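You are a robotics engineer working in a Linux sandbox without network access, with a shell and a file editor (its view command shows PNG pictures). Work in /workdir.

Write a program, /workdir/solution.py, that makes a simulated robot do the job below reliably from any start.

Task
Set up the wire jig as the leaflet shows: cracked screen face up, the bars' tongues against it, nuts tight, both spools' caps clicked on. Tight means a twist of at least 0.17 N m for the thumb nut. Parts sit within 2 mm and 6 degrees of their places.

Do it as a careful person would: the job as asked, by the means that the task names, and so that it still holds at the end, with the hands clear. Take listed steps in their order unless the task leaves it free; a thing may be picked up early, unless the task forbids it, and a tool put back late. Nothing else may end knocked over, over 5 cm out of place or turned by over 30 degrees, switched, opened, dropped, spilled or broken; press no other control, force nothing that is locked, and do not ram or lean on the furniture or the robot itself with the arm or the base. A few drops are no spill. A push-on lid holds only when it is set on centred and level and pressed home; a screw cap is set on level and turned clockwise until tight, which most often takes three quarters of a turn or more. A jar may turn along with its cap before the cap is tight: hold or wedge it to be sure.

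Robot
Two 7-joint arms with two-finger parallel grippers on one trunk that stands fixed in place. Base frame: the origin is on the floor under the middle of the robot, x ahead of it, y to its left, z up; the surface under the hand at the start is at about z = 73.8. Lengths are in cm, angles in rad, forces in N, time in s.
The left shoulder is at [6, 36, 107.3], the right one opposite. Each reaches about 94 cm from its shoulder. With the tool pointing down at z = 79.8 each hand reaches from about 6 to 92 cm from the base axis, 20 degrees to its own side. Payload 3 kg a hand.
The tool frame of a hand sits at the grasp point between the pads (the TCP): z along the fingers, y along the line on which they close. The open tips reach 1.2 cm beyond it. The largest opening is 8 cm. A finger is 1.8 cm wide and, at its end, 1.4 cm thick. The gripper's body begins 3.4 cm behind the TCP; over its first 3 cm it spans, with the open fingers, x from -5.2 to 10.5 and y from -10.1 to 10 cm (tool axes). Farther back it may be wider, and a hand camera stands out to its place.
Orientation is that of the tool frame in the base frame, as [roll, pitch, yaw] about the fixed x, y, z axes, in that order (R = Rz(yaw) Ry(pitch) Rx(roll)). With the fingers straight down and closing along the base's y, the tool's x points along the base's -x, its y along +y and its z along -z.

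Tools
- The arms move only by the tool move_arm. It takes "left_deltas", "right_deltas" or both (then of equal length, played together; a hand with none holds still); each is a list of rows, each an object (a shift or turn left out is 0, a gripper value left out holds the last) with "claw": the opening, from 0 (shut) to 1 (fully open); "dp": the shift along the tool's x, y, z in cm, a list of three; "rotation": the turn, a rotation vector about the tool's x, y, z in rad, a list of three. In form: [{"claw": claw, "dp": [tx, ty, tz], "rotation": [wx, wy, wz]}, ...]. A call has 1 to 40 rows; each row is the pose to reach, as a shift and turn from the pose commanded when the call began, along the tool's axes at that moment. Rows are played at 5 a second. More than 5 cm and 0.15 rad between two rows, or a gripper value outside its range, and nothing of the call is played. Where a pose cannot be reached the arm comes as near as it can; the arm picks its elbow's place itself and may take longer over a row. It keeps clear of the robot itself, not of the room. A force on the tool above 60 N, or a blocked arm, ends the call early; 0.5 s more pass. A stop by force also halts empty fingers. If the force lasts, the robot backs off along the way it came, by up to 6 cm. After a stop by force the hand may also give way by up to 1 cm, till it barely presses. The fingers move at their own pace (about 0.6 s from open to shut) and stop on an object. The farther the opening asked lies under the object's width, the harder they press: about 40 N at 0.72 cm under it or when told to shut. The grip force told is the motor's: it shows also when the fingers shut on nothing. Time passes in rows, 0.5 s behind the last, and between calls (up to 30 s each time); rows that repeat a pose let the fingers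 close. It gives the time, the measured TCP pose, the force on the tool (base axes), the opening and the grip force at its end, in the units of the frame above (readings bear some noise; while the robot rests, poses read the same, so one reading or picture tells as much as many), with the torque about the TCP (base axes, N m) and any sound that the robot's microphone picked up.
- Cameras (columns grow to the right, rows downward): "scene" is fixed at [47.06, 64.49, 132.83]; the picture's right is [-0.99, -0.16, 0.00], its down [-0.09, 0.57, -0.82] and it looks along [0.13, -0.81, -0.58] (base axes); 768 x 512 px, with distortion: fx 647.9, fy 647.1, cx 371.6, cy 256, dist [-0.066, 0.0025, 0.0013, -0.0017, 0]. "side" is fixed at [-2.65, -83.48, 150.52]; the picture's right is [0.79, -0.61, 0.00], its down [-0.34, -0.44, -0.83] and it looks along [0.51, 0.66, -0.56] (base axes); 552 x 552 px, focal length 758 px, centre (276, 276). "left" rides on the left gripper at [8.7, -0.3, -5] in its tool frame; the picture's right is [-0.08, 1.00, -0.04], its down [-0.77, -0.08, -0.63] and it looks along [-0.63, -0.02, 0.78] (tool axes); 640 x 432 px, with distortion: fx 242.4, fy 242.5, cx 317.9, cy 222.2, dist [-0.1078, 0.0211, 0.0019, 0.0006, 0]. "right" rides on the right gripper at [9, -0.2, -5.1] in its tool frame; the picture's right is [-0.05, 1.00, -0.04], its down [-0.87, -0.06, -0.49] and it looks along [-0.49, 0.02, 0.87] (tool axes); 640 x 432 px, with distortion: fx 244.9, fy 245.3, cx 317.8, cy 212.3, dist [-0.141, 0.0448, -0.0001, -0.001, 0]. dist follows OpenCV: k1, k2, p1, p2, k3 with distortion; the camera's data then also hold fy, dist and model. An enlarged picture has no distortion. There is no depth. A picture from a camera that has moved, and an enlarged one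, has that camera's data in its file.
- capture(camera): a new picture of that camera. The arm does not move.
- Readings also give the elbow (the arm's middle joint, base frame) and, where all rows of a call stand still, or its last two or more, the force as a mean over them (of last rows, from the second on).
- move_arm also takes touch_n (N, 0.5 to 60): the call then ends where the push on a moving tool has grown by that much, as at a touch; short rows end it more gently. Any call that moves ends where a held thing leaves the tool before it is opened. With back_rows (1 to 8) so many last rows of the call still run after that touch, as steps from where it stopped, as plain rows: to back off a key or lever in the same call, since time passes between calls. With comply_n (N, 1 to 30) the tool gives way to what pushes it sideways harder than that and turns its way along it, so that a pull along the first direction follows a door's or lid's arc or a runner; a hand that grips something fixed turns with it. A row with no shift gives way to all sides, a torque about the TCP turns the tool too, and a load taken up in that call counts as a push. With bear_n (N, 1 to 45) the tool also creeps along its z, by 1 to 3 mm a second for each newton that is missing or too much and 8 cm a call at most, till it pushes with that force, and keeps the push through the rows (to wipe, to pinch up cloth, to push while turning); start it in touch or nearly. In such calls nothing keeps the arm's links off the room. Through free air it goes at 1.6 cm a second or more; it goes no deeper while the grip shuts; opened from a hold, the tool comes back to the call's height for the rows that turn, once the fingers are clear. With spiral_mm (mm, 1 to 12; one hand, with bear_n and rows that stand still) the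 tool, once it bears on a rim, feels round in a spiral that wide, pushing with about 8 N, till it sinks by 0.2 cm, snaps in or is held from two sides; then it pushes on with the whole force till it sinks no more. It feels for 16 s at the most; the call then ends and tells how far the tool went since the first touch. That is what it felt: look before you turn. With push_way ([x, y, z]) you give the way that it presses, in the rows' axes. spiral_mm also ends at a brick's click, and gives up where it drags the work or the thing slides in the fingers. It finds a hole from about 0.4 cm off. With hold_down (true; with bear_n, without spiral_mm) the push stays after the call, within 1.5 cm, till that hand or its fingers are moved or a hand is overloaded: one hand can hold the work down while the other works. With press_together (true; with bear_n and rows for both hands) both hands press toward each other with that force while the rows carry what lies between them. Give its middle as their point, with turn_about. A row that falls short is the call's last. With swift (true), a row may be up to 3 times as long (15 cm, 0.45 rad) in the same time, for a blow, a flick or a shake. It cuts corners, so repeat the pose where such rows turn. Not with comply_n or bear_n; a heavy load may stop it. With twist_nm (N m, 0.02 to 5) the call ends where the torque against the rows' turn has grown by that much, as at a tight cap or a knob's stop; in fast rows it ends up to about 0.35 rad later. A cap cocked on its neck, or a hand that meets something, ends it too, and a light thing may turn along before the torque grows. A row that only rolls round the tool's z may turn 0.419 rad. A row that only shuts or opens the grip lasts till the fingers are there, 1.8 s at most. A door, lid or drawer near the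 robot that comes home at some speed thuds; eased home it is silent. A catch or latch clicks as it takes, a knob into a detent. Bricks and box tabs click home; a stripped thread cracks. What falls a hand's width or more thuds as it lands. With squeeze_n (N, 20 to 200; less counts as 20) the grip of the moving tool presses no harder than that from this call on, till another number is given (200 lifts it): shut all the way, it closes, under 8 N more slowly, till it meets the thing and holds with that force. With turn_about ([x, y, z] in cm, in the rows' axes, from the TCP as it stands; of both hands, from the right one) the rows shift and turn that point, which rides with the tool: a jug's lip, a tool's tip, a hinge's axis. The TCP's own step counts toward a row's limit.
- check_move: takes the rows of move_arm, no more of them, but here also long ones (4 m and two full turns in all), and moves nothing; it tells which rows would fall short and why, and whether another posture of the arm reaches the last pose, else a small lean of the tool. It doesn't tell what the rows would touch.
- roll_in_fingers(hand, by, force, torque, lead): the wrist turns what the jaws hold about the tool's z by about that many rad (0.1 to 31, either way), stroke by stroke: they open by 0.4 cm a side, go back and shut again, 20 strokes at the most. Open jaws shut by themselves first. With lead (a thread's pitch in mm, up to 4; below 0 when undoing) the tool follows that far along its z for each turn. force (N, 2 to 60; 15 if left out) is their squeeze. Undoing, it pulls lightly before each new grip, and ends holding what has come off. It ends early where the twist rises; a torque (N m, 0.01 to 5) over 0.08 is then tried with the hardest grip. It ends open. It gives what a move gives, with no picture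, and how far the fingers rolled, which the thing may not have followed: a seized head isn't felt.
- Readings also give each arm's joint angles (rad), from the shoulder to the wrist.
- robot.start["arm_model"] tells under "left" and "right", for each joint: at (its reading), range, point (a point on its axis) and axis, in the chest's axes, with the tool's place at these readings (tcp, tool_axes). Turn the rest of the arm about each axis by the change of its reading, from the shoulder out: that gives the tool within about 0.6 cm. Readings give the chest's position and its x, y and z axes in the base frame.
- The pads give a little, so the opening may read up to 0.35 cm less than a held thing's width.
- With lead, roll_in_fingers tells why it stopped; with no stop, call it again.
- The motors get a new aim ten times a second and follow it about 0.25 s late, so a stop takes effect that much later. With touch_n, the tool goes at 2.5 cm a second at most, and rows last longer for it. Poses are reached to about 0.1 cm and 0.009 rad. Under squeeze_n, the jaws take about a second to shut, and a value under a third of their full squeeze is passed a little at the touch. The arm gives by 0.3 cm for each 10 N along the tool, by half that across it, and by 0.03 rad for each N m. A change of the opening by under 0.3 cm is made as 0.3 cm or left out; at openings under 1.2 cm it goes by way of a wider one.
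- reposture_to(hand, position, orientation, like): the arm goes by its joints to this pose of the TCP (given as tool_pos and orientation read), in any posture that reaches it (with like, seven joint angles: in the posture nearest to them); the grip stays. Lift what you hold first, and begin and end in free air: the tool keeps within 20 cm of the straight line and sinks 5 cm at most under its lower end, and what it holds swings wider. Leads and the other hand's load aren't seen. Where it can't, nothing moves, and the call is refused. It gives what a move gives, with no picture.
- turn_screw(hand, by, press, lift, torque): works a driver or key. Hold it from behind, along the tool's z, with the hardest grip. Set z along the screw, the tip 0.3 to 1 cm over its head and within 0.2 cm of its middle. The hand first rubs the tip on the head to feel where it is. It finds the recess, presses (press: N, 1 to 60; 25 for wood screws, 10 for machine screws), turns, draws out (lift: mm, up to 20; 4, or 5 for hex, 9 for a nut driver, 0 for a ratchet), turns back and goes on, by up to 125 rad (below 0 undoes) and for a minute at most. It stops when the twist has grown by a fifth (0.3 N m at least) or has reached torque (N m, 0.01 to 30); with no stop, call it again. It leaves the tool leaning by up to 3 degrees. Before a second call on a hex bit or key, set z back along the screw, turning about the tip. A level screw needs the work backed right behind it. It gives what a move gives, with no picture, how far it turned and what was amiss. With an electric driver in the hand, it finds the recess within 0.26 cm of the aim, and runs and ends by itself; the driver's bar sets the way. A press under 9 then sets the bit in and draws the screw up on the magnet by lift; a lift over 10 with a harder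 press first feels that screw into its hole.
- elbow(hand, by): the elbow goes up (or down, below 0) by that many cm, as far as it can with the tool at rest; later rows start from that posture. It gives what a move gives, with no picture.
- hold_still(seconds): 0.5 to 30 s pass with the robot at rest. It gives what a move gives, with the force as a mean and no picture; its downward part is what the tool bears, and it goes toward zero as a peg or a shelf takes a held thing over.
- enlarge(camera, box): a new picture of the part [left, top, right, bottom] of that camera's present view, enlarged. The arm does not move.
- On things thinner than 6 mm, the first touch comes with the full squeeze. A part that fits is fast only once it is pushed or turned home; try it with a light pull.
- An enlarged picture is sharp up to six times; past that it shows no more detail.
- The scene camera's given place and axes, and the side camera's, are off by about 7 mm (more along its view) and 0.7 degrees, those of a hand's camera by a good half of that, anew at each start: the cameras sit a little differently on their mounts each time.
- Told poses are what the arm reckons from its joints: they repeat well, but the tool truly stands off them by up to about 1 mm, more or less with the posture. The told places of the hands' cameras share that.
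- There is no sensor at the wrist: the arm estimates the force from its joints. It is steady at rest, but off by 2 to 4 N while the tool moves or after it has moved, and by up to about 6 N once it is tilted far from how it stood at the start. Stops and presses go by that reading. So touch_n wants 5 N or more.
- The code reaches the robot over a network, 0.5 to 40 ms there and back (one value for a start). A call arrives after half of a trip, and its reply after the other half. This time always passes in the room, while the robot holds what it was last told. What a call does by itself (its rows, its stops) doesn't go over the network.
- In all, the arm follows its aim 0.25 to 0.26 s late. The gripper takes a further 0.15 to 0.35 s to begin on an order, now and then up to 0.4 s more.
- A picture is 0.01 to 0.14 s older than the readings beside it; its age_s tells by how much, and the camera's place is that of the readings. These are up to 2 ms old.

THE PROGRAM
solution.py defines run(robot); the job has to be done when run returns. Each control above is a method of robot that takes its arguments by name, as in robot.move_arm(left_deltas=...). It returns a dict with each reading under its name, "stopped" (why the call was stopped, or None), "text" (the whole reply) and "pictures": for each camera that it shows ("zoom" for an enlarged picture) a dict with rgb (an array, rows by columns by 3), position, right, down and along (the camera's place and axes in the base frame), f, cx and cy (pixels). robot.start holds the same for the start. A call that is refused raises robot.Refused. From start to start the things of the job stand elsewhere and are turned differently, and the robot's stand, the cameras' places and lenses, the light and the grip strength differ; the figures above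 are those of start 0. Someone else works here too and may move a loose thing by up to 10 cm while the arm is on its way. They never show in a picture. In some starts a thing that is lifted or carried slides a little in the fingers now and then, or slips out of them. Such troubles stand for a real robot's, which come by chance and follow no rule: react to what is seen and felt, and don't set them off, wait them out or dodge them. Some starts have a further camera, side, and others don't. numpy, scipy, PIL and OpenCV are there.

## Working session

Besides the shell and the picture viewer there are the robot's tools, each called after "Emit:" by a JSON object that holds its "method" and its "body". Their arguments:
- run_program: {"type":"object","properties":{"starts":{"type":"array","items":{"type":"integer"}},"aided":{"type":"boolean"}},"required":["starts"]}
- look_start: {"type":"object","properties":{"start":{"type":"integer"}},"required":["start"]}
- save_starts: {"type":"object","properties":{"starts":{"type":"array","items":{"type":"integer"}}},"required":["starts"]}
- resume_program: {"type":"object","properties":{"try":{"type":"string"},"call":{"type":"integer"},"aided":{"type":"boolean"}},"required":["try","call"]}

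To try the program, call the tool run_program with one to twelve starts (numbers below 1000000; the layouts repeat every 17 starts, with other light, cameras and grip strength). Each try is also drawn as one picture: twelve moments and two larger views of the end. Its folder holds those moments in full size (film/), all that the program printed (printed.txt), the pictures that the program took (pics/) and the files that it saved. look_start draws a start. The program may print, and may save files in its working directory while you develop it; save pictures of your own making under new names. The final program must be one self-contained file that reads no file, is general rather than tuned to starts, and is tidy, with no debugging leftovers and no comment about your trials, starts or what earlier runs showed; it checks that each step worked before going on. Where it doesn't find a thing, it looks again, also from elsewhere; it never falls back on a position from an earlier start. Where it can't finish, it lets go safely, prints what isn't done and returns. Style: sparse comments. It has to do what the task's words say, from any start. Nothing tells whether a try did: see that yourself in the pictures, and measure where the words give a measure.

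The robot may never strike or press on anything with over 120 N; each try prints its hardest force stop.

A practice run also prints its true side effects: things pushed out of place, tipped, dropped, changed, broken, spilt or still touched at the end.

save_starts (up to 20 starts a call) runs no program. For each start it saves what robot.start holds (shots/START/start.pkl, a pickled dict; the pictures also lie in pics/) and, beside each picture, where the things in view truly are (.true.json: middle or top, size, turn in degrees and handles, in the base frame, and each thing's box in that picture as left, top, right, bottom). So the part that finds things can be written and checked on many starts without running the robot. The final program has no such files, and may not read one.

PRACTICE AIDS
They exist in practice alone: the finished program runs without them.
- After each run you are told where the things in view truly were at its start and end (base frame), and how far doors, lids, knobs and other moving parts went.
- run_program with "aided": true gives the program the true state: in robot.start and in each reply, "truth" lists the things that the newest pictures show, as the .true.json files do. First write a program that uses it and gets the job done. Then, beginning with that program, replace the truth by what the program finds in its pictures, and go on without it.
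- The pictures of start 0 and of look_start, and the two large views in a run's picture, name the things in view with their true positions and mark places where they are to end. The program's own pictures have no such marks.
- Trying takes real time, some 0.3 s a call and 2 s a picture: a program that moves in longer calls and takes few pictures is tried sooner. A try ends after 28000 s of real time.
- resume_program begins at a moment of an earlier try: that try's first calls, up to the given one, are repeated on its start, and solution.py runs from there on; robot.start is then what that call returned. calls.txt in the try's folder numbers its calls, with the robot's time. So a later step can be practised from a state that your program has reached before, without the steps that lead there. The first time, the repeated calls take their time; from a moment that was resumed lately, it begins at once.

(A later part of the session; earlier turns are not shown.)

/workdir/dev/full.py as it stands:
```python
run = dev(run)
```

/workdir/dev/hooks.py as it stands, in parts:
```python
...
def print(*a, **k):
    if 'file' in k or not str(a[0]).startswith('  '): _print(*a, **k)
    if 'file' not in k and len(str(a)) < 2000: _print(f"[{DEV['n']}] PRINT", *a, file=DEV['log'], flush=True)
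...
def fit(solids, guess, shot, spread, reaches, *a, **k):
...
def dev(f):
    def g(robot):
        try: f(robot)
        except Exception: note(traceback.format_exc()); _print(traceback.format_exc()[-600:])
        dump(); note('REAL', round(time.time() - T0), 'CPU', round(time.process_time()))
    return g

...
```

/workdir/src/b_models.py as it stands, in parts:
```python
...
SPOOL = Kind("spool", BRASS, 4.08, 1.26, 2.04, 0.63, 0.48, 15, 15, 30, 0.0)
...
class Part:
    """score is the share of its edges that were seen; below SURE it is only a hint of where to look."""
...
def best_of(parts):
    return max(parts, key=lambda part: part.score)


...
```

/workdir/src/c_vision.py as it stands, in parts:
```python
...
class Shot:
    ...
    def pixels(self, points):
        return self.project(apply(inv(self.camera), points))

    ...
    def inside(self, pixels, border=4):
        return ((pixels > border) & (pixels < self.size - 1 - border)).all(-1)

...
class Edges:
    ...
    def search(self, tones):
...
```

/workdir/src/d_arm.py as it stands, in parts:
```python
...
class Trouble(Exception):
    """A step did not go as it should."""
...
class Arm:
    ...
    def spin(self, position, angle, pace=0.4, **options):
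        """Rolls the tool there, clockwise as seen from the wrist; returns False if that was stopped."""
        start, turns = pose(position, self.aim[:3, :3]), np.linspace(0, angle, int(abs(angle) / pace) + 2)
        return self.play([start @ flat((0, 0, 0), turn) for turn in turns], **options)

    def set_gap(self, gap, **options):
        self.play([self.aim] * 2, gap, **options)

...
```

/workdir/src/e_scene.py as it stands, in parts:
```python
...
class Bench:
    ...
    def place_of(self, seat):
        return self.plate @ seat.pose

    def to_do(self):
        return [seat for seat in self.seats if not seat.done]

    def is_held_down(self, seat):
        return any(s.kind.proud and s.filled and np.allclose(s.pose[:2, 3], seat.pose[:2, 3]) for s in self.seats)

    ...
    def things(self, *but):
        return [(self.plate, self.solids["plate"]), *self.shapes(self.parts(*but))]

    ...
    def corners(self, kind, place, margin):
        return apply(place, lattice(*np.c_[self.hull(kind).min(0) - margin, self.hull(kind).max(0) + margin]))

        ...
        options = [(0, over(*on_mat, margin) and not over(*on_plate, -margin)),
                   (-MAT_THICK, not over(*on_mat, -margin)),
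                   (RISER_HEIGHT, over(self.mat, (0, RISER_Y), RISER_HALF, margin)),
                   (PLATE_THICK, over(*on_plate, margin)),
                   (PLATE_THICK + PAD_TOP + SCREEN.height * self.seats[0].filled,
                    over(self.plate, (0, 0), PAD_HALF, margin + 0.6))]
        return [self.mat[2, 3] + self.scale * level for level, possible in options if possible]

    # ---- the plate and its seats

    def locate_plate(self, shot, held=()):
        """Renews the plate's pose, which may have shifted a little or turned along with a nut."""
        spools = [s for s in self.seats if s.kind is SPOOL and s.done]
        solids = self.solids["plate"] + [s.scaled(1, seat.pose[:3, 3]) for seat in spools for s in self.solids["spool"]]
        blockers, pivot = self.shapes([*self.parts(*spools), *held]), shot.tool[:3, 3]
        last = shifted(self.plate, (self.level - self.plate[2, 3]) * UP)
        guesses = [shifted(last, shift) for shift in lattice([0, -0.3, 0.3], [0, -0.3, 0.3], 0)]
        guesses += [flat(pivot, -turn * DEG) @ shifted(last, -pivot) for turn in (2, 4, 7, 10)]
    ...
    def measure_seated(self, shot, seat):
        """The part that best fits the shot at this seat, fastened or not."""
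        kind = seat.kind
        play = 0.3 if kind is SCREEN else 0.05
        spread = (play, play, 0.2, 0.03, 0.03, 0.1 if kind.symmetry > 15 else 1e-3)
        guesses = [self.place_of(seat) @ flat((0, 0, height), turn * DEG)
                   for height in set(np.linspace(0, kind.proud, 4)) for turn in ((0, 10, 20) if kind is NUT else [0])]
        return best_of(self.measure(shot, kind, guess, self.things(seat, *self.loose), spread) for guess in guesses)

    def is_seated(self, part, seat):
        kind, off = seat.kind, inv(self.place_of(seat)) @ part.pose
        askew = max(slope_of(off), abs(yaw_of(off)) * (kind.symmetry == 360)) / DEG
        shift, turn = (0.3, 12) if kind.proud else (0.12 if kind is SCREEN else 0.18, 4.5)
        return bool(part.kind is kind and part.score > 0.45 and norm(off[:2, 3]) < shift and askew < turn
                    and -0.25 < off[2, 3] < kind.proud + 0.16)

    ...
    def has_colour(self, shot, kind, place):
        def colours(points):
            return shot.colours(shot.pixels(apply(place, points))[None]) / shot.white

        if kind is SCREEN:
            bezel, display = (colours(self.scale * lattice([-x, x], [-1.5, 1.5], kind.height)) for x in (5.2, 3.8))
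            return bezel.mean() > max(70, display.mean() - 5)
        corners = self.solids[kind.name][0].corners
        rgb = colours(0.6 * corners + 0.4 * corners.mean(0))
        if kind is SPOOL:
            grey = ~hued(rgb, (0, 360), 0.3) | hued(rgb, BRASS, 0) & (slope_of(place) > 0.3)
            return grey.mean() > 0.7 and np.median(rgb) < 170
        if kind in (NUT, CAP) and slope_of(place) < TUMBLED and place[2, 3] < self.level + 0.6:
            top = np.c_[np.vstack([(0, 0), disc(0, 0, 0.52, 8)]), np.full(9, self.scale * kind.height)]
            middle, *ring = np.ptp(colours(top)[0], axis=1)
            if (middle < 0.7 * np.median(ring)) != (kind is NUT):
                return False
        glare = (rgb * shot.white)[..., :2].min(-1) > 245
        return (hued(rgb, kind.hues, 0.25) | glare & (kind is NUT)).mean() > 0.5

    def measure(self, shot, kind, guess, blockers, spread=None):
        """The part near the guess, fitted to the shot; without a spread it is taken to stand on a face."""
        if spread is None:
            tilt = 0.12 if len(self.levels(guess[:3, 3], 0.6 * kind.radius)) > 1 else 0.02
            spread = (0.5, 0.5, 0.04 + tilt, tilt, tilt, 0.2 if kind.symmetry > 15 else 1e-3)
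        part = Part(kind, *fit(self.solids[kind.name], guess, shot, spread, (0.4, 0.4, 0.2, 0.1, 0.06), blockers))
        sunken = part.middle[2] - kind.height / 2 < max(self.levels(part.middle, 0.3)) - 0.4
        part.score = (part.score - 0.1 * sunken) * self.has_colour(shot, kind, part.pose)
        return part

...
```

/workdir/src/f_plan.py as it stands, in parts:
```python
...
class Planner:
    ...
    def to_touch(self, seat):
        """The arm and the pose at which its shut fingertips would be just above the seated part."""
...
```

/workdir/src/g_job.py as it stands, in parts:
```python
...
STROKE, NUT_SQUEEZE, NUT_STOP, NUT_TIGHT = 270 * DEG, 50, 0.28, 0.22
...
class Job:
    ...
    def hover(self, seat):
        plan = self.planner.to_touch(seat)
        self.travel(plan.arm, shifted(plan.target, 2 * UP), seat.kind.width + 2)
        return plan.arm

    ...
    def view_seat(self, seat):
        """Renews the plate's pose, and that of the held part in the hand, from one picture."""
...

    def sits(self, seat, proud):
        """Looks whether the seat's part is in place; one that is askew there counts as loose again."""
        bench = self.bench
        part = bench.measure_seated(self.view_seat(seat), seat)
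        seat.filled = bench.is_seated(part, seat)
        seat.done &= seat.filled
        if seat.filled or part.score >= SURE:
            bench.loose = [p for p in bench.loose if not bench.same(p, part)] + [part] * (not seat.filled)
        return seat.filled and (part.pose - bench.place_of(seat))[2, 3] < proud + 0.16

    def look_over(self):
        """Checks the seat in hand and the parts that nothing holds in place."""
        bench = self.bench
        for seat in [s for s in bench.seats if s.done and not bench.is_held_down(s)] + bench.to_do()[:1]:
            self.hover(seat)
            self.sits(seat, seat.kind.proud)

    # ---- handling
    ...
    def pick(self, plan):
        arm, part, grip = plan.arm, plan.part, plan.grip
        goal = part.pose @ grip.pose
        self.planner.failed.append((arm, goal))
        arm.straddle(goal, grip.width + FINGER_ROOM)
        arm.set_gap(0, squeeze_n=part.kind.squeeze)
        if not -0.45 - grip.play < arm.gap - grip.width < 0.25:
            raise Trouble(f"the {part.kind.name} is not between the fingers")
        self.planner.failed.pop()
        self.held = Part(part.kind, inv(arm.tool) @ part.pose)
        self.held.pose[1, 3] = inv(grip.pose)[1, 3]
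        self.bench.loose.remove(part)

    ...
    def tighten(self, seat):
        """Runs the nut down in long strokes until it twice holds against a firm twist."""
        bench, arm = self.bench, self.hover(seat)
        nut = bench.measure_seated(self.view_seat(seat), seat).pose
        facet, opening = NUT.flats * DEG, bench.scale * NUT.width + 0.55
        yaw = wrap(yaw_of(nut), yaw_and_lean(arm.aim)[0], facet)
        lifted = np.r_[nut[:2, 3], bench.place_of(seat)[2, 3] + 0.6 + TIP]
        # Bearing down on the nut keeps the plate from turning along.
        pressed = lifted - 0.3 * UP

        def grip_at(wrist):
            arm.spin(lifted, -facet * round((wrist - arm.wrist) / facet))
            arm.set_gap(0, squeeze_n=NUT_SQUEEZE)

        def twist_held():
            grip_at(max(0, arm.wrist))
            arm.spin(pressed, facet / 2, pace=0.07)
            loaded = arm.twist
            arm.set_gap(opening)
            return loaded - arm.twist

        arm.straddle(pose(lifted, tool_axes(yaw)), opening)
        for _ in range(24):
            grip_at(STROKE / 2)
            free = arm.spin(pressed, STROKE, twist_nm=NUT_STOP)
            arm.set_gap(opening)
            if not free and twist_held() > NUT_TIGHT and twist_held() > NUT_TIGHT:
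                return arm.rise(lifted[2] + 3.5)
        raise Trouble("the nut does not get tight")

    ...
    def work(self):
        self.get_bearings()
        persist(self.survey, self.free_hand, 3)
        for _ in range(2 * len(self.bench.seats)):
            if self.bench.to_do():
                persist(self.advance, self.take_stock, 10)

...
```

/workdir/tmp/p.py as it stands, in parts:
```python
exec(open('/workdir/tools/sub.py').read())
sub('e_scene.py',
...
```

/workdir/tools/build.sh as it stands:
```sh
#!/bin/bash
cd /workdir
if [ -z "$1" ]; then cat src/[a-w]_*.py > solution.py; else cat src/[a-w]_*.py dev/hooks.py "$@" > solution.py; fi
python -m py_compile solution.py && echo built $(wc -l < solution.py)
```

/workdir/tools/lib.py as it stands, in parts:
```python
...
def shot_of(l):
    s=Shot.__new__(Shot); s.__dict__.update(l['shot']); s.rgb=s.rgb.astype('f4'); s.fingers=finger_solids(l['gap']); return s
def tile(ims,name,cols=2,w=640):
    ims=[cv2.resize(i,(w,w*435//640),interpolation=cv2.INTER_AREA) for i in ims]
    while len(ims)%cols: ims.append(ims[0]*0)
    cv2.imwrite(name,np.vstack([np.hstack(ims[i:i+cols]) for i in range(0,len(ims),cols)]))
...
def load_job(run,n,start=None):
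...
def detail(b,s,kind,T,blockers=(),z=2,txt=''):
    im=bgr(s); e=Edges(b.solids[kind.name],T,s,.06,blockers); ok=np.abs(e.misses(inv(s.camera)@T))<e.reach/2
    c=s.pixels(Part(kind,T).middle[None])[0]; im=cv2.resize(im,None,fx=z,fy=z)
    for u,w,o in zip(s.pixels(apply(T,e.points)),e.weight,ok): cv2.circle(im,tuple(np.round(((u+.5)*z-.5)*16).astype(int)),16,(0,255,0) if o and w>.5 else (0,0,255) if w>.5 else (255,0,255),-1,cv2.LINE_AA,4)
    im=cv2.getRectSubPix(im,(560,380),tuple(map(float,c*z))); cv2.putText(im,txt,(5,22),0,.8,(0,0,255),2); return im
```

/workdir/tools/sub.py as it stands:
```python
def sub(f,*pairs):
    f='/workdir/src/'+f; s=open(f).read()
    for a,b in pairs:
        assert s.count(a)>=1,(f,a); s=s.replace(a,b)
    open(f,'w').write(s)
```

View /workdir/tmp/a.png

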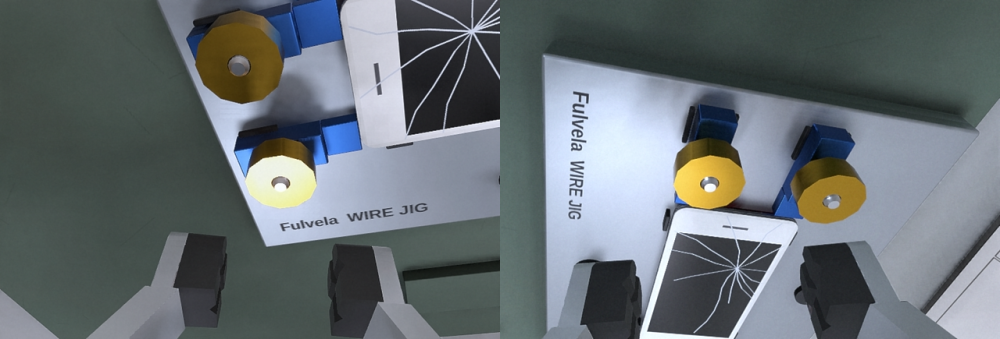

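```bash
cd /workdir && cat tools/sub.py && cat > tmp/e1.py <<'E'
exec(open('tools/sub.py').read())
sub('src/g_job.py',
('''        def twist_held():
            grip_at(max(0, arm.wrist))
            arm.spin(pressed, facet / 2, pace=0.07)
            loaded = arm.twist
            arm.set_gap(opening)
            return loaded - arm.twist
''','''        def twist_held():
            grip_at(max(0, arm.wrist))
            for _ in range(6):
                arm.spin(pressed, facet / 5, pace=0.07)
                loaded = arm.twist
                if loaded > NUT_STOP:
                    break
            arm.set_gap(opening)
            return loaded - arm.twist
'''),
('for _ in range(24):','for _ in range(18):'),
('''    def sits(self, seat, proud):
        """Looks whether the seat's part is in place; one that is askew there counts as loose again."""
        bench = self.bench
        part = bench.measure_seated(self.view_seat(seat), seat)
        seat.filled''','''    def sits(self, seat, proud):
        """Looks, from two sides if need be, whether the part is in place; one that is askew counts as loose again."""
        bench = self.bench
        part = bench.measure_seated(self.view_seat(seat), seat)
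        if not bench.is_seated(part, seat):
            self.planner.failed.append((self.arm, self.planner.to_touch(seat).target))
            self.hover(seat)
            part = bench.measure_seated(self.view_seat(seat), seat)
        seat.filled'''),
('''        for seat in [s for s in bench.seats if s.done and not bench.is_held_down(s)] + bench.to_do()[:1]:
            self.hover(seat)
            self.sits(seat, seat.kind.proud)
''','''        for seat in bench.to_do()[:1] + [seat for seat in bench.seats if seat.done]:
            if not (seat.done and bench.is_held_down(seat)):
                self.hover(seat)
                self.sits(seat, seat.kind.proud)
'''),
('''        arm, part, grip = plan.arm, plan.part, plan.grip
        goal = part.pose @ grip.pose
''','''        arm, part, grip = plan.arm, plan.part, plan.grip
        if part.kind.proud and any(self.bench.is_seated(part, seat) for seat in self.bench.seats):
            raise Trouble(f"the {part.kind.name} that was taken for loose sits on a post")
        goal = part.pose @ grip.pose
'''),
('self.take_stock, 10)','self.take_stock, 8)'))
sub('src/e_scene.py',
('''        return best_of(self.measure(shot, kind, guess, self.things(seat, *self.loose), spread) for guess in guesses)
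''','''        return best_of(self.match(shot, kind, guess, self.things(seat, *self.loose), spread) for guess in guesses)
'''),
('''    # ---- the plate and its seats
''','''    def match(self, shot, kind, guess, blockers, spread):
        return Part(kind, *fit(self.solids[kind.name], guess, shot, spread, (0.4, 0.4, 0.2, 0.1, 0.06), blockers))

    # ---- the plate and its seats
'''),
('''        part = Part(kind, *fit(self.solids[kind.name], guess, shot, spread, (0.4, 0.4, 0.2, 0.1, 0.06), blockers))
        sunken''','''        part = self.match(shot, kind, guess, blockers, spread)
        sunken'''),
('.min(-1) > 245','.min(-1) > 225'))
E
python tmp/e1.py && cat > tmp/t8.py <<'E'
exec(open('tools/lib.py').read())
for run in sys.argv[1:]:
    d=glob.glob(f'runs/*{run}')[0]; out={}
    for l in open(d+'/dev.txt'):
        m=re.match(r'\[(\d+)\]    sits (.*?) (-?[\d.]+) \[',l)
        if not m or int(m[1])>(335 if run.endswith('16') else 900): continue
        n=int(m[1]); j=load_job(run,n); b=j.bench; s=shot_of(j.shots[n])
        for seat in b.seats:
            if seat.label==m[2] or (not seat.filled and s.inside(s.pixels(b.corners(seat.kind,b.place_of(seat),0))).all()):
                p=b.measure_seated(s,seat); out.setdefault((seat.kind.name,seat.label==m[2]),[]).append(p.score)
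    print(run,*[f'{k[0]}{"+" if k[1] else "-"}{(min if k[1] else max)(v):.2f}' for k,v in sorted(out.items())],flush=True)
E
python tmp/t8.py 027_start16 027_start10 027_start11 027_start12 027_start13 027_start8
```

```text
def sub(f,*pairs):
    f='/workdir/src/'+f; s=open(f).read()
    for a,b in pairs:
        assert s.count(a)>=1,(f,a); s=s.replace(a,b)
    open(f,'w').write(s)Traceback (most recent call last):
  File "/workdir/tmp/e1.py", line 2, in <module>
    sub('src/g_job.py',
    ~~~^^^^^^^^^^^^^^^^
    ('''        def twist_held():
    ^^^^^^^^^^^^^^^^^^^^^^^^^^^^^
    ...<43 lines>...
    '''),
    ^^^^^
    ('self.take_stock, 10)','self.take_stock, 8)'))
    ^^^^^^^^^^^^^^^^^^^^^^^^^^^^^^^^^^^^^^^^^^^^^^^
  File "<string>", line 2, in sub
FileNotFoundError: [Errno 2] No such file or directory: '/workdir/src/src/g_job.py'
python3.13: can't open file '/workdir/tmp/t8.py': [Errno 2] No such file or directory
```

```bash
cd /workdir && sed -i "s#sub('src/#sub('#" tmp/e1.py && python tmp/e1.py && cat > tmp/t8.py <<'E'
exec(open('tools/lib.py').read())
for run in sys.argv[1:]:
    d=glob.glob(f'runs/*{run}')[0]; out={}
    for l in open(d+'/dev.txt'):
        m=re.match(r'\[(\d+)\]    sits (.*?) (-?[\d.]+) \[',l)
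        if not m or int(m[1])>(335 if run.endswith('16') else 900): continue
        n=int(m[1]); j=load_job(run,n); b=j.bench; s=shot_of(j.shots[n])
        for seat in b.seats:
            if seat.label==m[2] or (not seat.filled and s.inside(s.pixels(b.corners(seat.kind,b.place_of(seat),0))).all()):
                p=b.measure_seated(s,seat); out.setdefault((seat.kind.name,seat.label==m[2]),[]).append(p.score)
    print(run,*[f'{k[0]}{"+" if k[1] else "-"}{(min if k[1] else max)(v):.2f}' for k,v in sorted(out.items())],flush=True)
E
python tmp/t8.py 027_start16 027_start10 027_start11 027_start12 027_start13 027_start8
```

```text
027_start16 bar+0.78 cap-0.09 nut-0.19 nut+0.90 screen+0.99 spool-0.08
027_start10 bar+0.87 cap-0.19 cap+0.95 nut-0.13 nut+0.86 screen+0.98 spool-0.25 spool+0.88
027_start11 bar+0.71 cap-0.17 cap+0.86 nut-0.17 nut+0.87 screen+0.97 spool-0.59 spool+0.85
027_start12 bar+0.86 cap-0.19 cap+0.93 nut-0.14 nut+0.71 screen+0.94 spool-0.26 spool+0.86
027_start13 bar+0.80 cap-0.17 cap+0.91 nut-0.18 nut+0.12 screen+0.98 spool-0.21 spool+0.83
027_start8 bar+0.90 cap-0.19 cap+0.92 nut-0.18 nut+0.81 screen+0.97 spool-0.21 spool+0.90
```

```bash
cd /workdir && grep "sits.*nut\|Trouble" runs/027_start13/dev.txt | cut -c1-120; cat > tmp/t9.py <<'E'
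exec(open('tools/lib.py').read())
run='027_start11'; d=glob.glob(f'runs/*{run}')[0]; ims=[]
for l in open(d+'/dev.txt'):
    m=re.match(r'\[(\d+)\]    sits (.*?) (-?[\d.]+) \[',l)
    if not m: continue
    n=int(m[1]); j=load_job(run,n); b=j.bench; s=shot_of(j.shots[n])
    for seat in b.seats[9:11]:
        if seat.label!=m[2] and (not seat.filled and s.inside(s.pixels(b.corners(seat.kind,b.place_of(seat),0))).all()):
            p=b.measure_seated(s,seat)
            if p.score>.35: print(n,seat.label,p.score,b.is_seated(p,seat)); ims.append(detail(b,s,SPOOL,p.pose,b.things(seat,*b.loose)))
tile(ims,'tmp/a.png',2,450)
E
python tmp/t9.py
```

```text
[199]    sits far left nut 0.97 [ 0.014 -0.004  0.552] [-0.1 -0.  23.8]
[202]    sits far left nut 0.97 [0.015 0.003 0.547] [-0.1  0.  -0.2]
[255]    sits far left nut 0.93 [0.006 0.008 0.011] [ 0.   0.4 17.8]
[263] PRINT Trouble: the nut is no longer where it lay
[306]    sits near left nut 0.0 [ 0.005 -0.018  0.067] [ 1.1 -2.5  0.4]
[327]    sits near left nut 0.9 [0.009 0.028 0.563] [-0.2  0.  21.3]
[332]    sits near left nut 0.98 [0.018 0.004 0.545] [ 0.1  0.  -4.4]
[389]    sits near left nut 0.88 [0.003 0.021 0.011] [-0.1 -0.   5.2]
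[410]    sits far right nut 0.92 [ 0.011 -0.005  0.554] [-0.1 -0.   7.2]
[413]    sits far right nut 0.88 [-0.034 -0.002  0.531] [ 0.  -0.   4.7]
[466]    sits far right nut 0.91 [-0.004  0.017  0.017] [-0.1  0.  22.5]
[485]    sits near right nut 0.96 [-0.028  0.023  0.528] [-0.1 -0.5  2.4]
[488]    sits near right nut 0.94 [-0.015 -0.001  0.564] [ 0.1 -0.3  2.4]
[541]    sits near right nut 0.87 [ 0.001 -0.004  0.007] [-0.1  0.1 18.6]
453 far spool 0.5911407562948409 True
```

View /workdir/tmp/a.png

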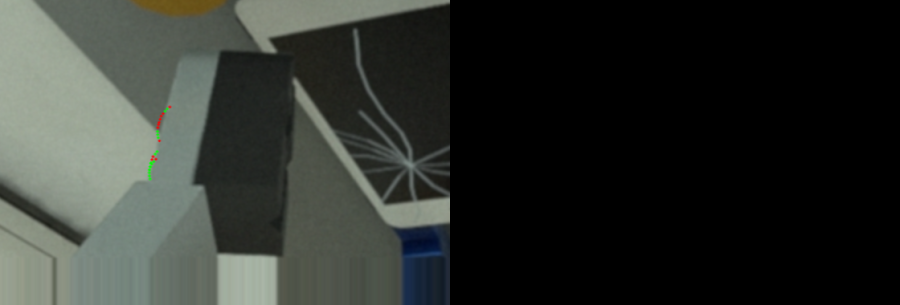

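```bash
cd /workdir && tools/build.sh dev/full.py
```

```text
built 1658
```

Emit:
{"method": "run_program", "body": {"starts": [5,6,14,16,1700,1702,1703,1707,1709,1701]}}

```text
start 5: the program ran to its end; ended at 1264 s after 706 calls; force stops 0; side effects: none; picture: runs/029_start5/film.png
truly, at the start (base frame, cm): cracked screen middle [47.4, -8.8, 75.4], turned 165.0 degrees; clamp bar middle [75.5, 5.3, 75.0], turned 23.0 degrees; clamp bar middle [66.1, 7.3, 75.1], turned -8.0 degrees; clamp bar middle [60.7, 9.7, 75.1], turned 82.0 degrees; clamp bar middle [53.5, 4.8, 75.1], turned 165.0 degrees; wire spool middle [49.0, -23.3, 75.2], turned -151.0 degrees; wire spool middle [45.5, -36.3, 75.2], turned 16.0 degrees; thumb nut middle [61.5, -25.4, 75.3], turned -115.0 degrees; thumb nut middle [58.8, -31.2, 75.3], turned -162.0 degrees; thumb nut middle [56.6, -25.7, 75.3], turned 55.0 degrees; thumb nut middle [56.1, -37.5, 75.3], turned -120.0 degrees; spindle cap middle [39.3, -24.6, 75.4], turned 77.0 degrees; spindle cap middle [35.2, -34.4, 74.8], turned 87.0 degrees; wire jig plate middle [62.4, -11.3, 76.5], turned -101.0 degrees; jig board middle [56.5, -10.1, 74.6], turned -101.0 degrees; spray cap middle [55.2, -61.5, 75.3], turned 95.0 degrees
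truly, at the end (base frame, cm): cracked screen middle [62.6, -11.5, 76.5], turned -11.0 degrees; clamp bar middle [58.8, -19.2, 76.4], turned -101.0 degrees; clamp bar middle [63.2, -20.1, 76.4], turned -101.0 degrees; clamp bar middle [66.4, -3.8, 76.4], turned 79.0 degrees; clamp bar middle [62.0, -2.9, 76.4], turned 79.0 degrees; wire spool middle [68.5, -12.6, 76.9], turned 177.0 degrees; wire spool middle [56.7, -10.4, 76.9], turned 111.0 degrees; thumb nut middle [66.5, -3.2, 77.6], turned 166.0 degrees; thumb nut middle [62.1, -2.4, 77.6], turned 29.0 degrees; thumb nut middle [63.1, -20.7, 77.6], turned -64.0 degrees; thumb nut middle [58.7, -19.8, 77.6], turned -149.0 degrees; spindle cap middle [68.5, -12.7, 78.3], turned 81.0 degrees; spindle cap middle [56.7, -10.4, 78.3], turned 177.0 degrees; spray cap middle [55.2, -61.5, 75.3], turned 95.0 degrees
Trouble: the left arm did not get through (stopped in row 4 (left hand): the held thing left the tool; the commanded pose is now the measured one)
Trouble: the left arm did not get through (stopped in row 15 (left hand): the held thing left the tool; the commanded pose is now the measured one)
The wire jig is set up.

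start 6: the program ran to its end; ended at 1167 s after 688 calls; force stops 0; side effects: none; picture: runs/029_start6/film.png
truly, at the start (base frame, cm): cracked screen middle [62.3, 10.7, 75.8], turned 158.0 degrees; clamp bar middle [83.9, 30.7, 75.5], turned 167.0 degrees; clamp bar middle [77.1, 27.4, 75.5], turned 33.0 degrees; clamp bar middle [72.0, 28.9, 75.5], turned -70.0 degrees; clamp bar middle [65.0, 30.1, 75.5], turned 172.0 degrees; wire spool middle [69.6, -6.7, 75.6], turned -113.0 degrees; wire spool middle [67.4, -14.8, 75.6], turned -62.0 degrees; thumb nut middle [80.7, -4.1, 75.7], turned -156.0 degrees; thumb nut middle [83.4, -10.3, 75.7], turned 49.0 degrees; thumb nut middle [74.2, -5.8, 75.7], turned -75.0 degrees; thumb nut middle [73.9, -16.1, 75.7], turned -5.0 degrees; spindle cap middle [65.2, -2.1, 75.8], turned 20.0 degrees; spindle cap middle [58.3, -15.9, 75.8], turned -118.0 degrees; spray cap middle [79.4, -40.4, 75.8], turned 63.0 degrees; jig board middle [71.5, 10.2, 75.0], turned -90.0 degrees; wire jig plate middle [77.5, 10.2, 77.0], turned -90.0 degrees
truly, at the end (base frame, cm): cracked screen middle [73.9, 10.1, 76.9], turned -1.0 degrees; clamp bar middle [76.3, 18.4, 76.8], turned 89.0 degrees; clamp bar middle [71.5, 1.7, 76.8], turned -91.0 degrees; clamp bar middle [76.0, 1.6, 76.8], turned -92.0 degrees; clamp bar middle [71.8, 18.5, 76.8], turned 89.0 degrees; wire spool middle [67.9, 10.2, 77.3], turned -54.0 degrees; wire spool middle [80.0, 9.9, 77.3], turned -33.0 degrees; thumb nut middle [71.5, 1.2, 78.0], turned 39.0 degrees; thumb nut middle [76.0, 1.1, 78.0], turned -51.0 degrees; thumb nut middle [76.3, 19.1, 78.0], turned 90.0 degrees; thumb nut middle [71.8, 19.1, 78.0], turned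 -26.0 degrees; spindle cap middle [67.8, 10.2, 78.7], turned 50.0 degrees; spindle cap middle [79.9, 10.0, 78.7], turned -89.0 degrees; spray can middle [73.1, 53.3, 86.2], turned -138.0 degrees
The wire jig is set up.

start 14: the program ran to its end; ended at 1781 s after 1075 calls; force stops 0; side effects: none; picture: runs/029_start14/film.png
truly, at the start (base frame, cm): cracked screen middle [63.9, -1.5, 74.9], turned 0.0 degrees; clamp bar middle [90.3, 19.8, 74.4], turned -147.0 degrees; clamp bar middle [75.3, 18.8, 74.5], turned -54.0 degrees; clamp bar middle [72.5, 14.3, 74.5], turned -178.0 degrees; clamp bar middle [67.7, 21.2, 74.5], turned 80.0 degrees; wire spool middle [71.4, -17.0, 74.7], turned 75.0 degrees; wire spool middle [67.9, -24.7, 74.7], turned -161.0 degrees; thumb nut middle [85.7, -16.6, 74.7], turned -4.0 degrees; thumb nut middle [84.0, -20.8, 74.7], turned 24.0 degrees; thumb nut middle [78.2, -16.5, 74.7], turned 117.0 degrees; thumb nut middle [76.7, -23.3, 74.7], turned -133.0 degrees; spindle cap middle [59.7, -11.6, 74.8], turned -43.0 degrees; spindle cap middle [60.6, -23.0, 74.8], turned 94.0 degrees; solvent bottle middle [63.4, -46.0, 80.6], turned 143.0 degrees; jig board middle [73.6, -1.3, 74.1], turned -90.0 degrees; wire jig plate middle [79.7, -1.4, 76.0], turned -90.0 degrees
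truly, at the end (base frame, cm): cracked screen middle [76.2, -1.2, 75.9], turned 2.0 degrees; clamp bar middle [74.3, -9.7, 75.9], turned -88.0 degrees; clamp bar middle [78.8, -9.5, 75.9], turned -88.0 degrees; clamp bar middle [73.7, 7.1, 75.9], turned 93.0 degrees; clamp bar middle [78.2, 7.3, 75.9], turned 92.0 degrees; wire spool middle [70.1, -1.4, 76.3], turned 54.0 degrees; wire spool middle [82.3, -1.0, 76.3], turned -160.0 degrees; thumb nut middle [74.3, -10.3, 77.1], turned 90.0 degrees; thumb nut middle [73.6, 7.7, 77.1], turned 91.0 degrees; thumb nut middle [78.1, 7.8, 77.1], turned 166.0 degrees; thumb nut middle [78.8, -10.1, 77.1], turned -30.0 degrees; spindle cap middle [82.2, -1.0, 77.8], turned 21.0 degrees; spindle cap middle [70.2, -1.4, 77.9], turned 111.0 degrees; solvent bottle middle [63.4, -46.0, 80.6], turned 143.0 degrees
Trouble: the screen does not sit right
Trouble: the plate is no longer where it lay
The wire jig is set up.

start 16: the program ran to its end; ended at 1656 s after 910 calls; force stops 0; side effects: none; picture: runs/029_start16/film.png
truly, at the start (base frame, cm): cracked screen middle [51.6, 1.3, 75.5], turned 0.0 degrees; clamp bar middle [72.9, 22.6, 75.2], turned -81.0 degrees; clamp bar middle [65.8, 21.9, 75.2], turned 167.0 degrees; clamp bar middle [63.6, 17.8, 75.2], turned -77.0 degrees; clamp bar middle [55.3, 15.3, 75.2], turned 96.0 degrees; wire spool middle [52.2, -17.6, 75.3], turned 15.0 degrees; wire spool middle [53.0, -23.6, 75.3], turned 72.0 degrees; thumb nut middle [73.8, -17.9, 75.4], turned 84.0 degrees; thumb nut middle [73.7, -28.2, 75.4], turned 21.0 degrees; thumb nut middle [63.5, -17.9, 75.4], turned -16.0 degrees; thumb nut middle [62.8, -21.8, 75.4], turned -100.0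 degrees; spindle cap middle [53.1, -7.3, 75.5], turned 141.0 degrees; spindle cap middle [44.9, -21.6, 75.5], turned 90.0 degrees; cotton bud pot middle [46.0, -39.8, 78.9], turned 45.0 degrees; wire jig plate middle [66.6, 1.2, 76.7], turned -92.0 degrees; jig board middle [60.6, 1.5, 74.8], turned -92.0 degrees
truly, at the end (base frame, cm): cracked screen middle [66.7, 1.1, 76.6], turned -2.0 degrees; clamp bar middle [68.6, -7.3, 76.5], turned -93.0 degrees; clamp bar middle [64.9, 9.5, 76.5], turned 88.0 degrees; clamp bar middle [64.1, -7.1, 76.5], turned -92.0 degrees; clamp bar middle [69.3, 9.3, 76.5], turned 88.0 degrees; wire spool middle [72.7, 0.9, 77.0], turned 79.0 degrees; wire spool middle [60.7, 1.3, 77.0], turned 146.0 degrees; thumb nut middle [69.3, 10.0, 77.7], turned -97.0 degrees; thumb nut middle [64.1, -7.7, 77.7], turned -130.0 degrees; thumb nut middle [68.6, -7.8, 77.7], turned 141.0 degrees; thumb nut middle [64.8, 10.1, 77.7], turned -3.0 degrees; spindle cap middle [60.7, 1.4, 78.4], turned 140.0 degrees; spindle cap middle [72.7, 0.9, 78.4], turned 104.0 degrees; cotton bud pot middle [46.0, -39.8, 78.9], turned 45.0 degrees; spray cap middle [68.0, -49.3, 75.4], turned 61.0 degrees
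Trouble: the fingers met something on their way down
Trouble: no bar can be gripped
Trouble: no bar can be gripped
Trouble: no bar can be gripped
Trouble: no bar can be gripped
Trouble: no bar can be gripped
Trouble: the left arm did not get through (out of reach)
The wire jig is set up.

start 1700: the program ran to its end; ended at 1095 s after 659 calls; force stops 0; side effects: none; picture: runs/029_start1700/film.png
truly, at the start (base frame, cm): cracked screen middle [54.0, 0.6, 75.2], turned -33.0 degrees; clamp bar middle [82.3, 12.9, 74.7], turned -179.0 degrees; clamp bar middle [73.7, 13.2, 74.9], turned 36.0 degrees; clamp bar middle [65.0, 20.2, 74.9], turned -156.0 degrees; clamp bar middle [60.6, 19.9, 74.9], turned -107.0 degrees; wire spool middle [57.9, -15.6, 75.0], turned -37.0 degrees; wire spool middle [53.9, -25.8, 75.0], turned 82.0 degrees; thumb nut middle [73.9, -21.7, 75.1], turned -139.0 degrees; thumb nut middle [69.4, -28.1, 75.1], turned -37.0 degrees; thumb nut middle [61.3, -22.5, 75.1], turned -10.0 degrees; thumb nut middle [60.6, -30.1, 75.1], turned -59.0 degrees; spindle cap middle [48.4, -20.6, 75.2], turned -31.0 degrees; spindle cap middle [45.2, -25.0, 75.2], turned 158.0 degrees; swab tube middle [74.7, 39.0, 78.6], turned 75.0 degrees; wire jig plate middle [69.2, -2.4, 76.4], turned -99.0 degrees; jig board middle [63.2, -1.4, 74.4], turned -99.0 degrees
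truly, at the end (base frame, cm): cracked screen middle [69.3, -2.5, 76.3], turned -9.0 degrees; clamp bar middle [65.8, -10.5, 76.2], turned -99.0 degrees; clamp bar middle [72.9, 5.4, 76.2], turned 81.0 degrees; clamp bar middle [68.5, 6.0, 76.2], turned 81.0 degrees; clamp bar middle [70.3, -11.2, 76.2], turned -99.0 degrees; wire spool middle [75.4, -3.5, 76.7], turned -83.0 degrees; wire spool middle [63.4, -1.6, 76.7], turned 51.0 degrees; thumb nut middle [72.9, 5.9, 77.4], turned -146.0 degrees; thumb nut middle [68.5, 6.6, 77.4], turned -85.0 degrees; thumb nut middle [70.2, -11.8, 77.4], turned -24.0 degrees; thumb nut middle [65.7, -11.1, 77.4], turned 12.0 degrees; spindle cap middle [75.3, -3.5, 78.1], turned -31.0 degrees; spindle cap middle [63.4, -1.6, 78.1], turned -174.0 degrees; spray cap middle [63.7, -52.3, 75.2], turned 26.0 degrees; spray bottle middle [70.3, -59.0, 78.9], turned -64.0 degrees
Trouble: the bar is no longer where it lay
The wire jig is set up.

start 1702: the program ran to its end; ended at 1012 s after 578 calls; force stops 0; side effects: none; picture: runs/029_start1702/film.png
truly, at the start (base frame, cm): cracked screen middle [46.9, 10.6, 75.6], turned -166.0 degrees; clamp bar middle [64.2, 31.0, 75.2], turned -33.0 degrees; clamp bar middle [61.7, 28.4, 75.2], turned -10.0 degrees; clamp bar middle [55.2, 26.2, 75.2], turned -6.0 degrees; clamp bar middle [50.6, 27.7, 75.2], turned -106.0 degrees; wire spool middle [53.7, -7.5, 75.4], turned 104.0 degrees; wire spool middle [51.0, -18.3, 75.4], turned 61.0 degrees; thumb nut middle [66.4, -5.6, 75.4], turned 41.0 degrees; thumb nut middle [66.4, -14.5, 75.4], turned 178.0 degrees; thumb nut middle [61.5, -4.9, 75.4], turned -45.0 degrees; thumb nut middle [60.3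, -10.3, 75.4], turned 75.0 degrees; spindle cap middle [43.2, 0.1, 75.5], turned 112.0 degrees; spindle cap middle [51.0, -13.1, 75.5], turned -117.0 degrees; spray can middle [58.0, -32.6, 85.9], turned 137.0 degrees; round brush middle [79.4, 29.6, 78.7], turned 3.0 degrees; wire jig plate middle [62.7, 10.9, 76.8], turned -88.0 degrees
truly, at the end (base frame, cm): cracked screen middle [62.9, 11.0, 76.7], turned 2.0 degrees; clamp bar middle [61.0, 2.4, 76.6], turned -88.0 degrees; clamp bar middle [65.5, 2.6, 76.6], turned -88.0 degrees; clamp bar middle [64.8, 19.8, 76.6], turned 92.0 degrees; clamp bar middle [60.2, 19.5, 76.6], turned 93.0 degrees; wire spool middle [56.6, 10.8, 77.1], turned 149.0 degrees; wire spool middle [69.1, 11.2, 77.1], turned 138.0 degrees; thumb nut middle [65.5, 1.9, 77.8], turned 122.0 degrees; thumb nut middle [60.9, 1.7, 77.8], turned -108.0 degrees; thumb nut middle [60.2, 20.1, 77.8], turned 65.0 degrees; thumb nut middle [64.7, 20.3, 77.8], turned 121.0 degrees; spindle cap middle [69.0, 11.3, 78.6], turned 144.0 degrees; spindle cap middle [56.7, 10.7, 78.6], turned -100.0 degrees; spray can middle [58.0, -32.6, 85.9], turned 137.0 degrees; spray bottle middle [71.7, -43.6, 79.1], turned -105.0 degrees; spray cap middle [68.5, -39.5, 75.5], turned 110.0 degrees
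The wire jig is set up.

start 1703: the program ran to its end; ended at 1036 s after 600 calls; force stops 0; side effects: none; picture: runs/029_start1703/film.png
truly, at the start (base frame, cm): cracked screen middle [48.9, 10.5, 76.0], turned 166.0 degrees; clamp bar middle [72.6, 34.4, 75.6], turned 161.0 degrees; clamp bar middle [64.5, 26.2, 75.6], turned 93.0 degrees; clamp bar middle [60.3, 26.6, 75.6], turned 56.0 degrees; clamp bar middle [49.8, 22.5, 75.6], turned -17.0 degrees; wire spool middle [52.2, -4.0, 75.8], turned -23.0 degrees; wire spool middle [54.1, -11.9, 75.8], turned 79.0 degrees; thumb nut middle [65.1, -4.5, 75.8], turned 41.0 degrees; thumb nut middle [69.4, -10.7, 75.8], turned -50.0 degrees; thumb nut middle [59.7, -6.3, 75.8], turned -122.0 degrees; thumb nut middle [62.4, -17.2, 75.8], turned 24.0 degrees; spindle cap middle [43.6, -0.9, 75.9], turned 30.0 degrees; spindle cap middle [40.3, -14.1, 75.3], turned -99.0 degrees; spray bottle middle [53.4, -33.0, 79.5], turned 157.0 degrees; jig board middle [57.6, 10.3, 75.2], turned -92.0 degrees; spray cap middle [64.8, -38.5, 76.0], turned 40.0 degrees
truly, at the end (base frame, cm): cracked screen middle [63.6, 10.0, 77.0], turned -3.0 degrees; clamp bar middle [66.0, 17.9, 76.9], turned 88.0 degrees; clamp bar middle [61.0, 2.0, 76.9], turned -93.0 degrees; clamp bar middle [61.8, 18.1, 76.9], turned 87.0 degrees; clamp bar middle [65.3, 1.8, 76.9], turned -93.0 degrees; wire spool middle [69.4, 9.7, 77.4], turned 37.0 degrees; wire spool middle [57.8, 10.2, 77.4], turned 168.0 degrees; thumb nut middle [61.8, 18.7, 78.0], turned 31.0 degrees; thumb nut middle [65.3, 1.3, 78.0], turned -79.0 degrees; thumb nut middle [66.1, 18.5, 78.0], turned -170.0 degrees; thumb nut middle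 [61.0, 1.5, 78.0], turned 33.0 degrees; spindle cap middle [69.3, 9.7, 78.7], turned 59.0 degrees; spindle cap middle [57.8, 10.2, 78.7], turned -10.0 degrees; spray bottle middle [53.4, -33.0, 79.5], turned 157.0 degrees; spray cap middle [64.8, -38.5, 76.0], turned 40.0 degrees
The wire jig is set up.

start 1707: the program ran to its end; ended at 1140 s after 609 calls; force stops 0; side effects: none; picture: runs/029_start1707/film.png
truly, at the start (base frame, cm): cracked screen middle [59.9, -8.0, 76.0], turned 168.0 degrees; clamp bar middle [87.5, 8.3, 75.7], turned 97.0 degrees; clamp bar middle [79.0, 9.7, 75.7], turned -172.0 degrees; clamp bar middle [72.9, 10.1, 75.7], turned -106.0 degrees; clamp bar middle [64.5, 4.1, 75.7], turned -136.0 degrees; wire spool middle [58.8, -19.5, 75.8], turned -94.0 degrees; wire spool middle [62.0, -34.9, 75.8], turned -99.0 degrees; thumb nut middle [78.6, -30.4, 75.9], turned -28.0 degrees; thumb nut middle [74.3, -31.5, 75.9], turned -118.0 degrees; thumb nut middle [71.5, -25.1, 75.9], turned 32.0 degrees; thumb nut middle [70.5, -35.5, 75.9], turned 12.0 degrees; spindle cap middle [51.4, -28.4, 76.0], turned 170.0 degrees; spindle cap middle [51.4, -34.3, 76.0], turned 54.0 degrees; cotton bud pot middle [51.7, -56.2, 79.4], turned -17.0 degrees; jig board middle [69.3, -9.4, 75.3], turned -100.0 degrees; wire jig plate middle [75.2, -10.4, 77.2], turned -100.0 degrees
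truly, at the end (base frame, cm): cracked screen middle [72.5, -10.0, 77.1], turned -8.0 degrees; clamp bar middle [69.2, -17.7, 77.0], turned -98.0 degrees; clamp bar middle [75.8, -2.2, 77.0], turned 82.0 degrees; clamp bar middle [71.5, -1.6, 77.0], turned 82.0 degrees; clamp bar middle [73.5, -18.4, 77.0], turned -99.0 degrees; wire spool middle [78.4, -10.8, 77.5], turned -133.0 degrees; wire spool middle [66.7, -9.1, 77.5], turned -112.0 degrees; thumb nut middle [73.4, -19.0, 78.2], turned -51.0 degrees; thumb nut middle [71.5, -1.0, 78.2], turned 155.0 degrees; thumb nut middle [69.1, -18.3, 78.2], turned -53.0 degrees; thumb nut middle [75.9, -1.6, 78.2], turned 7.0 degrees; spindle cap middle [78.3, -10.8, 78.9], turned -173.0 degrees; spindle cap middle [66.6, -9.1, 78.9], turned -171.0 degrees; cotton bud pot middle [51.7, -56.2, 79.4], turned -17.0 degrees
The wire jig is set up.

start 1709: the program ran to its end; ended at 1214 s after 674 calls; force stops 0; side effects: none; picture: runs/029_start1709/film.png
truly, at the start (base frame, cm): cracked screen middle [63.0, 2.1, 74.6], turned -8.0 degrees; clamp bar middle [82.6, 20.3, 74.3], turned -75.0 degrees; clamp bar middle [78.1, 16.2, 74.3], turned -22.0 degrees; clamp bar middle [69.8, 16.4, 74.3], turned 14.0 degrees; clamp bar middle [69.1, 22.3, 74.3], turned 101.0 degrees; wire spool middle [64.9, -13.1, 74.4], turned -85.0 degrees; wire spool middle [63.8, -21.8, 74.4], turned -175.0 degrees; thumb nut middle [78.0, -14.6, 74.4], turned 33.0 degrees; thumb nut middle [81.7, -19.1, 74.4], turned -153.0 degrees; thumb nut middle [71.0, -15.5, 74.4], turned -170.0 degrees; thumb nut middle [72.8, -26.4, 74.4], turned 147.0 degrees; spindle cap middle [60.4, -11.5, 74.5], turned 70.0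 degrees; spindle cap middle [60.9, -25.0, 74.5], turned -80.0 degrees; spray can middle [62.1, -46.8, 85.0], turned 155.0 degrees; jig board middle [71.6, 1.0, 73.8], turned -97.0 degrees; wire jig plate middle [77.4, 0.2, 75.7], turned -97.0 degrees
truly, at the end (base frame, cm): cracked screen middle [75.2, 0.5, 75.6], turned -9.0 degrees; clamp bar middle [71.8, -7.1, 75.6], turned -100.0 degrees; clamp bar middle [76.1, -7.8, 75.6], turned -100.0 degrees; clamp bar middle [74.4, 8.9, 75.6], turned 81.0 degrees; clamp bar middle [78.7, 8.1, 75.6], turned 81.0 degrees; wire spool middle [69.5, 1.5, 76.0], turned -35.0 degrees; wire spool middle [80.9, -0.4, 76.0], turned -30.0 degrees; thumb nut middle [74.5, 9.4, 76.7], turned -60.0 degrees; thumb nut middle [71.7, -7.6, 76.7], turned 77.0 degrees; thumb nut middle [78.7, 8.7, 76.7], turned 180.0 degrees; thumb nut middle [75.9, -8.3, 76.7], turned 119.0 degrees; spindle cap middle [80.9, -0.4, 77.4], turned 0.0 degrees; spindle cap middle [69.5, 1.5, 77.4], turned -45.0 degrees; spray can middle [62.1, -46.8, 85.0], turned 155.0 degrees
Trouble: the nut is no longer where it lay
The wire jig is set up.

start 1701: the program ran to its end; ended at 1256 s after 661 calls; force stops 0; side effects: none; picture: runs/029_start1701/film.png
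truly, at the start (base frame, cm): cracked screen middle [60.7, 2.0, 76.1], turned 2.0 degrees; clamp bar middle [86.7, 13.0, 75.7], turned -51.0 degrees; clamp bar middle [78.7, 20.5, 75.7], turned 171.0 degrees; clamp bar middle [72.8, 18.2, 75.7], turned 98.0 degrees; clamp bar middle [70.5, 24.9, 75.7], turned -99.0 degrees; wire spool middle [63.1, -14.4, 75.9], turned 167.0 degrees; wire spool middle [58.3, -20.4, 75.9], turned 27.0 degrees; thumb nut middle [81.0, -16.8, 75.9], turned 80.0 degrees; thumb nut middle [79.7, -21.7, 75.9], turned 16.0 degrees; thumb nut middle [72.9, -15.7, 75.9], turned 32.0 degrees; thumb nut middle [71.7, -24.1, 75.9], turned 68.0 degrees; spindle cap middle [60.0, -6.6, 76.0], turned -154.0 degrees; spindle cap middle [58.5, -16.0, 76.0], turned 35.0 degrees; spray bottle middle [61.6, 45.5, 79.8], turned -174.0 degrees; jig board middle [70.0, 0.9, 75.3], turned -99.0 degrees; wire jig plate middle [76.0, 0.0, 77.2], turned -99.0 degrees
truly, at the end (base frame, cm): cracked screen middle [76.0, -0.1, 77.1], turned -9.0 degrees; clamp bar middle [72.5, -8.1, 77.1], turned -99.0 degrees; clamp bar middle [75.1, 8.6, 77.1], turned 81.0 degrees; clamp bar middle [79.5, 7.9, 77.1], turned 81.0 degrees; clamp bar middle [77.0, -8.7, 77.1], turned -99.0 degrees; wire spool middle [82.0, -0.9, 77.5], turned -86.0 degrees; wire spool middle [70.0, 0.8, 77.5], turned 64.0 degrees; thumb nut middle [79.6, 8.5, 78.3], turned -101.0 degrees; thumb nut middle [75.2, 9.2, 78.3], turned 147.0 degrees; thumb nut middle [72.4, -8.6, 78.3], turned 173.0 degrees; thumb nut middle [76.9, -9.3, 78.3], turned -126.0 degrees; spindle cap middle [82.0, -1.0, 79.0], turned 152.0 degrees; spindle cap middle [70.0, 0.9, 79.0], turned 50.0 degrees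; spray bottle middle [61.6, 45.5, 79.8], turned -174.0 degrees; spray cap middle [70.4, -50.1, 76.1], turned 53.0 degrees
Trouble: the right arm did not get through (stopped in row 5 (right hand): the held thing left the tool; the commanded pose is now the measured one)
The wire jig is set up.
```

```bash
cd /workdir && rm -rf old/v4 && cp -r src old/v4 && cat > tools/strokes.py <<'E'
import re,glob,sys
for d in sorted(glob.glob(f'/workdir/runs/{sys.argv[1]}*')):
    out=[];cur=None;T=0;G=0;k=0;n=0
    for l in open(d+'/dev.txt'):
        m=re.search(r' T (\S+) g (\S+) (\S+)',l)
        if 'tighten/spin' in l and 'twist_nm' in l:
            if cur is None: cur=[]; out.append(cur); k=0
            G=m[3]; s=re.search(r'stopped in row (\d+)',l); k+=1
            if k<=int(sys.argv[2]): cur.append((' S' if 'torque' in l else ' X')+s[1] if s else '.')
        elif 'twist_held/spin' in l: T=float(m[1]); n+=1
        elif 'twist_held/set_gap' in l and k<=int(sys.argv[2]): cur.append(f'({n}:{(T-float(m[1]))*100:.0f})'); n=0
        elif 'sits' in l:
            if cur: cur.append(' z='+l.split('[')[2].split(']')[0].split()[2])
            cur=None
    print(d[14:],'grip',G)
    for c in out[:6]: print('   ',''.join(c))
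E
python tools/strokes.py 029 20 | cut -c1-200
```

```text
029_start14 grip 31.7
    .. S4(6:2)...... S11(5:32)(5:25) z=0.023
    ......... S4(6:-14) S3(6:-14) S4(6:-8) S4(6:-14) S4(6:0) S4(6:-11) S5(6:13) S3(1:39)(6:6) S4(1:27)(6:28) z=-0.009
    ........ S13(3:38)(6:-14) S3(1:35)(6:5) S4(6:26)(6:-1) S4(6:-12) S4(6:-14) S4(6:26)(6:2) S3(6:41)(6:-2) S4(1:27)(6:33) z=-0.001
    ........ S13(6:28)(6:22) S5(6:-11) S4(6:5) S4(6:-4) S4(6:20) S5(6:-1) S3(6:-6) S4(6:-7) S3(1:24)(6:25) z=0.041
029_start16 grip 45.1
    ........ S11(2:32)(2:44) z=-0.001
    ... S7(6:3)..... S6(2:47)(1:35) z=0.033
    ........ S8(6:-2) S5(2:41)(1:43) z=0.029
    ........ S12(5:51)(3:45) z=0.033
029_start1700 grip 37.5
    .. S4(6:1). S3(6:-1)... S6(1:40)(1:56) z=0.053
    ...... S12(1:49)(1:39) z=0.026
    .. S5(6:1).. S4(6:1) S4(6:-1). S13(1:48)(1:23) z=0.021
    ... S4(6:0)... S9(1:21) S4(1:25)(1:38) z=0.04
029_start1701 grip 50.2
    ........ S12(1:47)(1:57) z=0.03
    ........ S12(1:23)(1:37) z=0.028
    ........ S13(1:34)(6:50) z=0.015
    ........ S13(1:36)(5:46) z=0.006
029_start1702 grip 48.1
    ....... S12(4:54)(6:48) z=0.007
    ....... S13(6:37)(6:36) z=0.028
    ....... S13(2:34)(5:33) z=0.02
    ....... S12(3:26)(1:26) z=0.018
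029_start1703 grip 32.8
    ......... S8(2:30)(6:44) z=0.035
    ......... S10(6:37)(6:37) z=0.053
    .. S9(6:1)...... S13(6:44)(2:33) z=0.042
    ......... S9(1:32)(1:39) z=0.027
029_start1707 grip 44.3
    ........ S4(3:35)(2:33) z=0.021
     S4(6:1)........ S3(1:32)(1:45) z=0.013
    ........ S6(1:39)(1:39) z=0.007
    ........ S4(1:25)(1:46) z=0.013
029_start1709 grip 30.9
    ........ S6(1:28)(2:39) z=0.033
     S5(6:1)...... S13(6:1) S13(1:32)(2:32) z=0.011
    ........ S6(1:38)(1:39) z=0.012
    ........ S6(1:40)(1:38) z=0.05
029_start5 grip 35.6
    ......... S11(6:42)(5:26) z=0.003
    ......... S13(5:40)(5:35) z=0.007
    ... S6(6:1)...... S7(1:34)(1:36) z=0.022
    ......... S12(1:46)(1:17) S3(1:41)(1:30) z=0.054
029_start6 grip 38.2
    ......... S12(1:33)(6:0) S3(1:34)(6:23) z=0.015
    ......... S13(2:46)(6:31) z=0.012
    . S6(6:-12) S4(6:2)....... S13(1:22) S3(6:-11) S4(1:28)(1:32) z=0.021
    . S13(6:1)....... S11(3:33)(1:36) z=0.011
```

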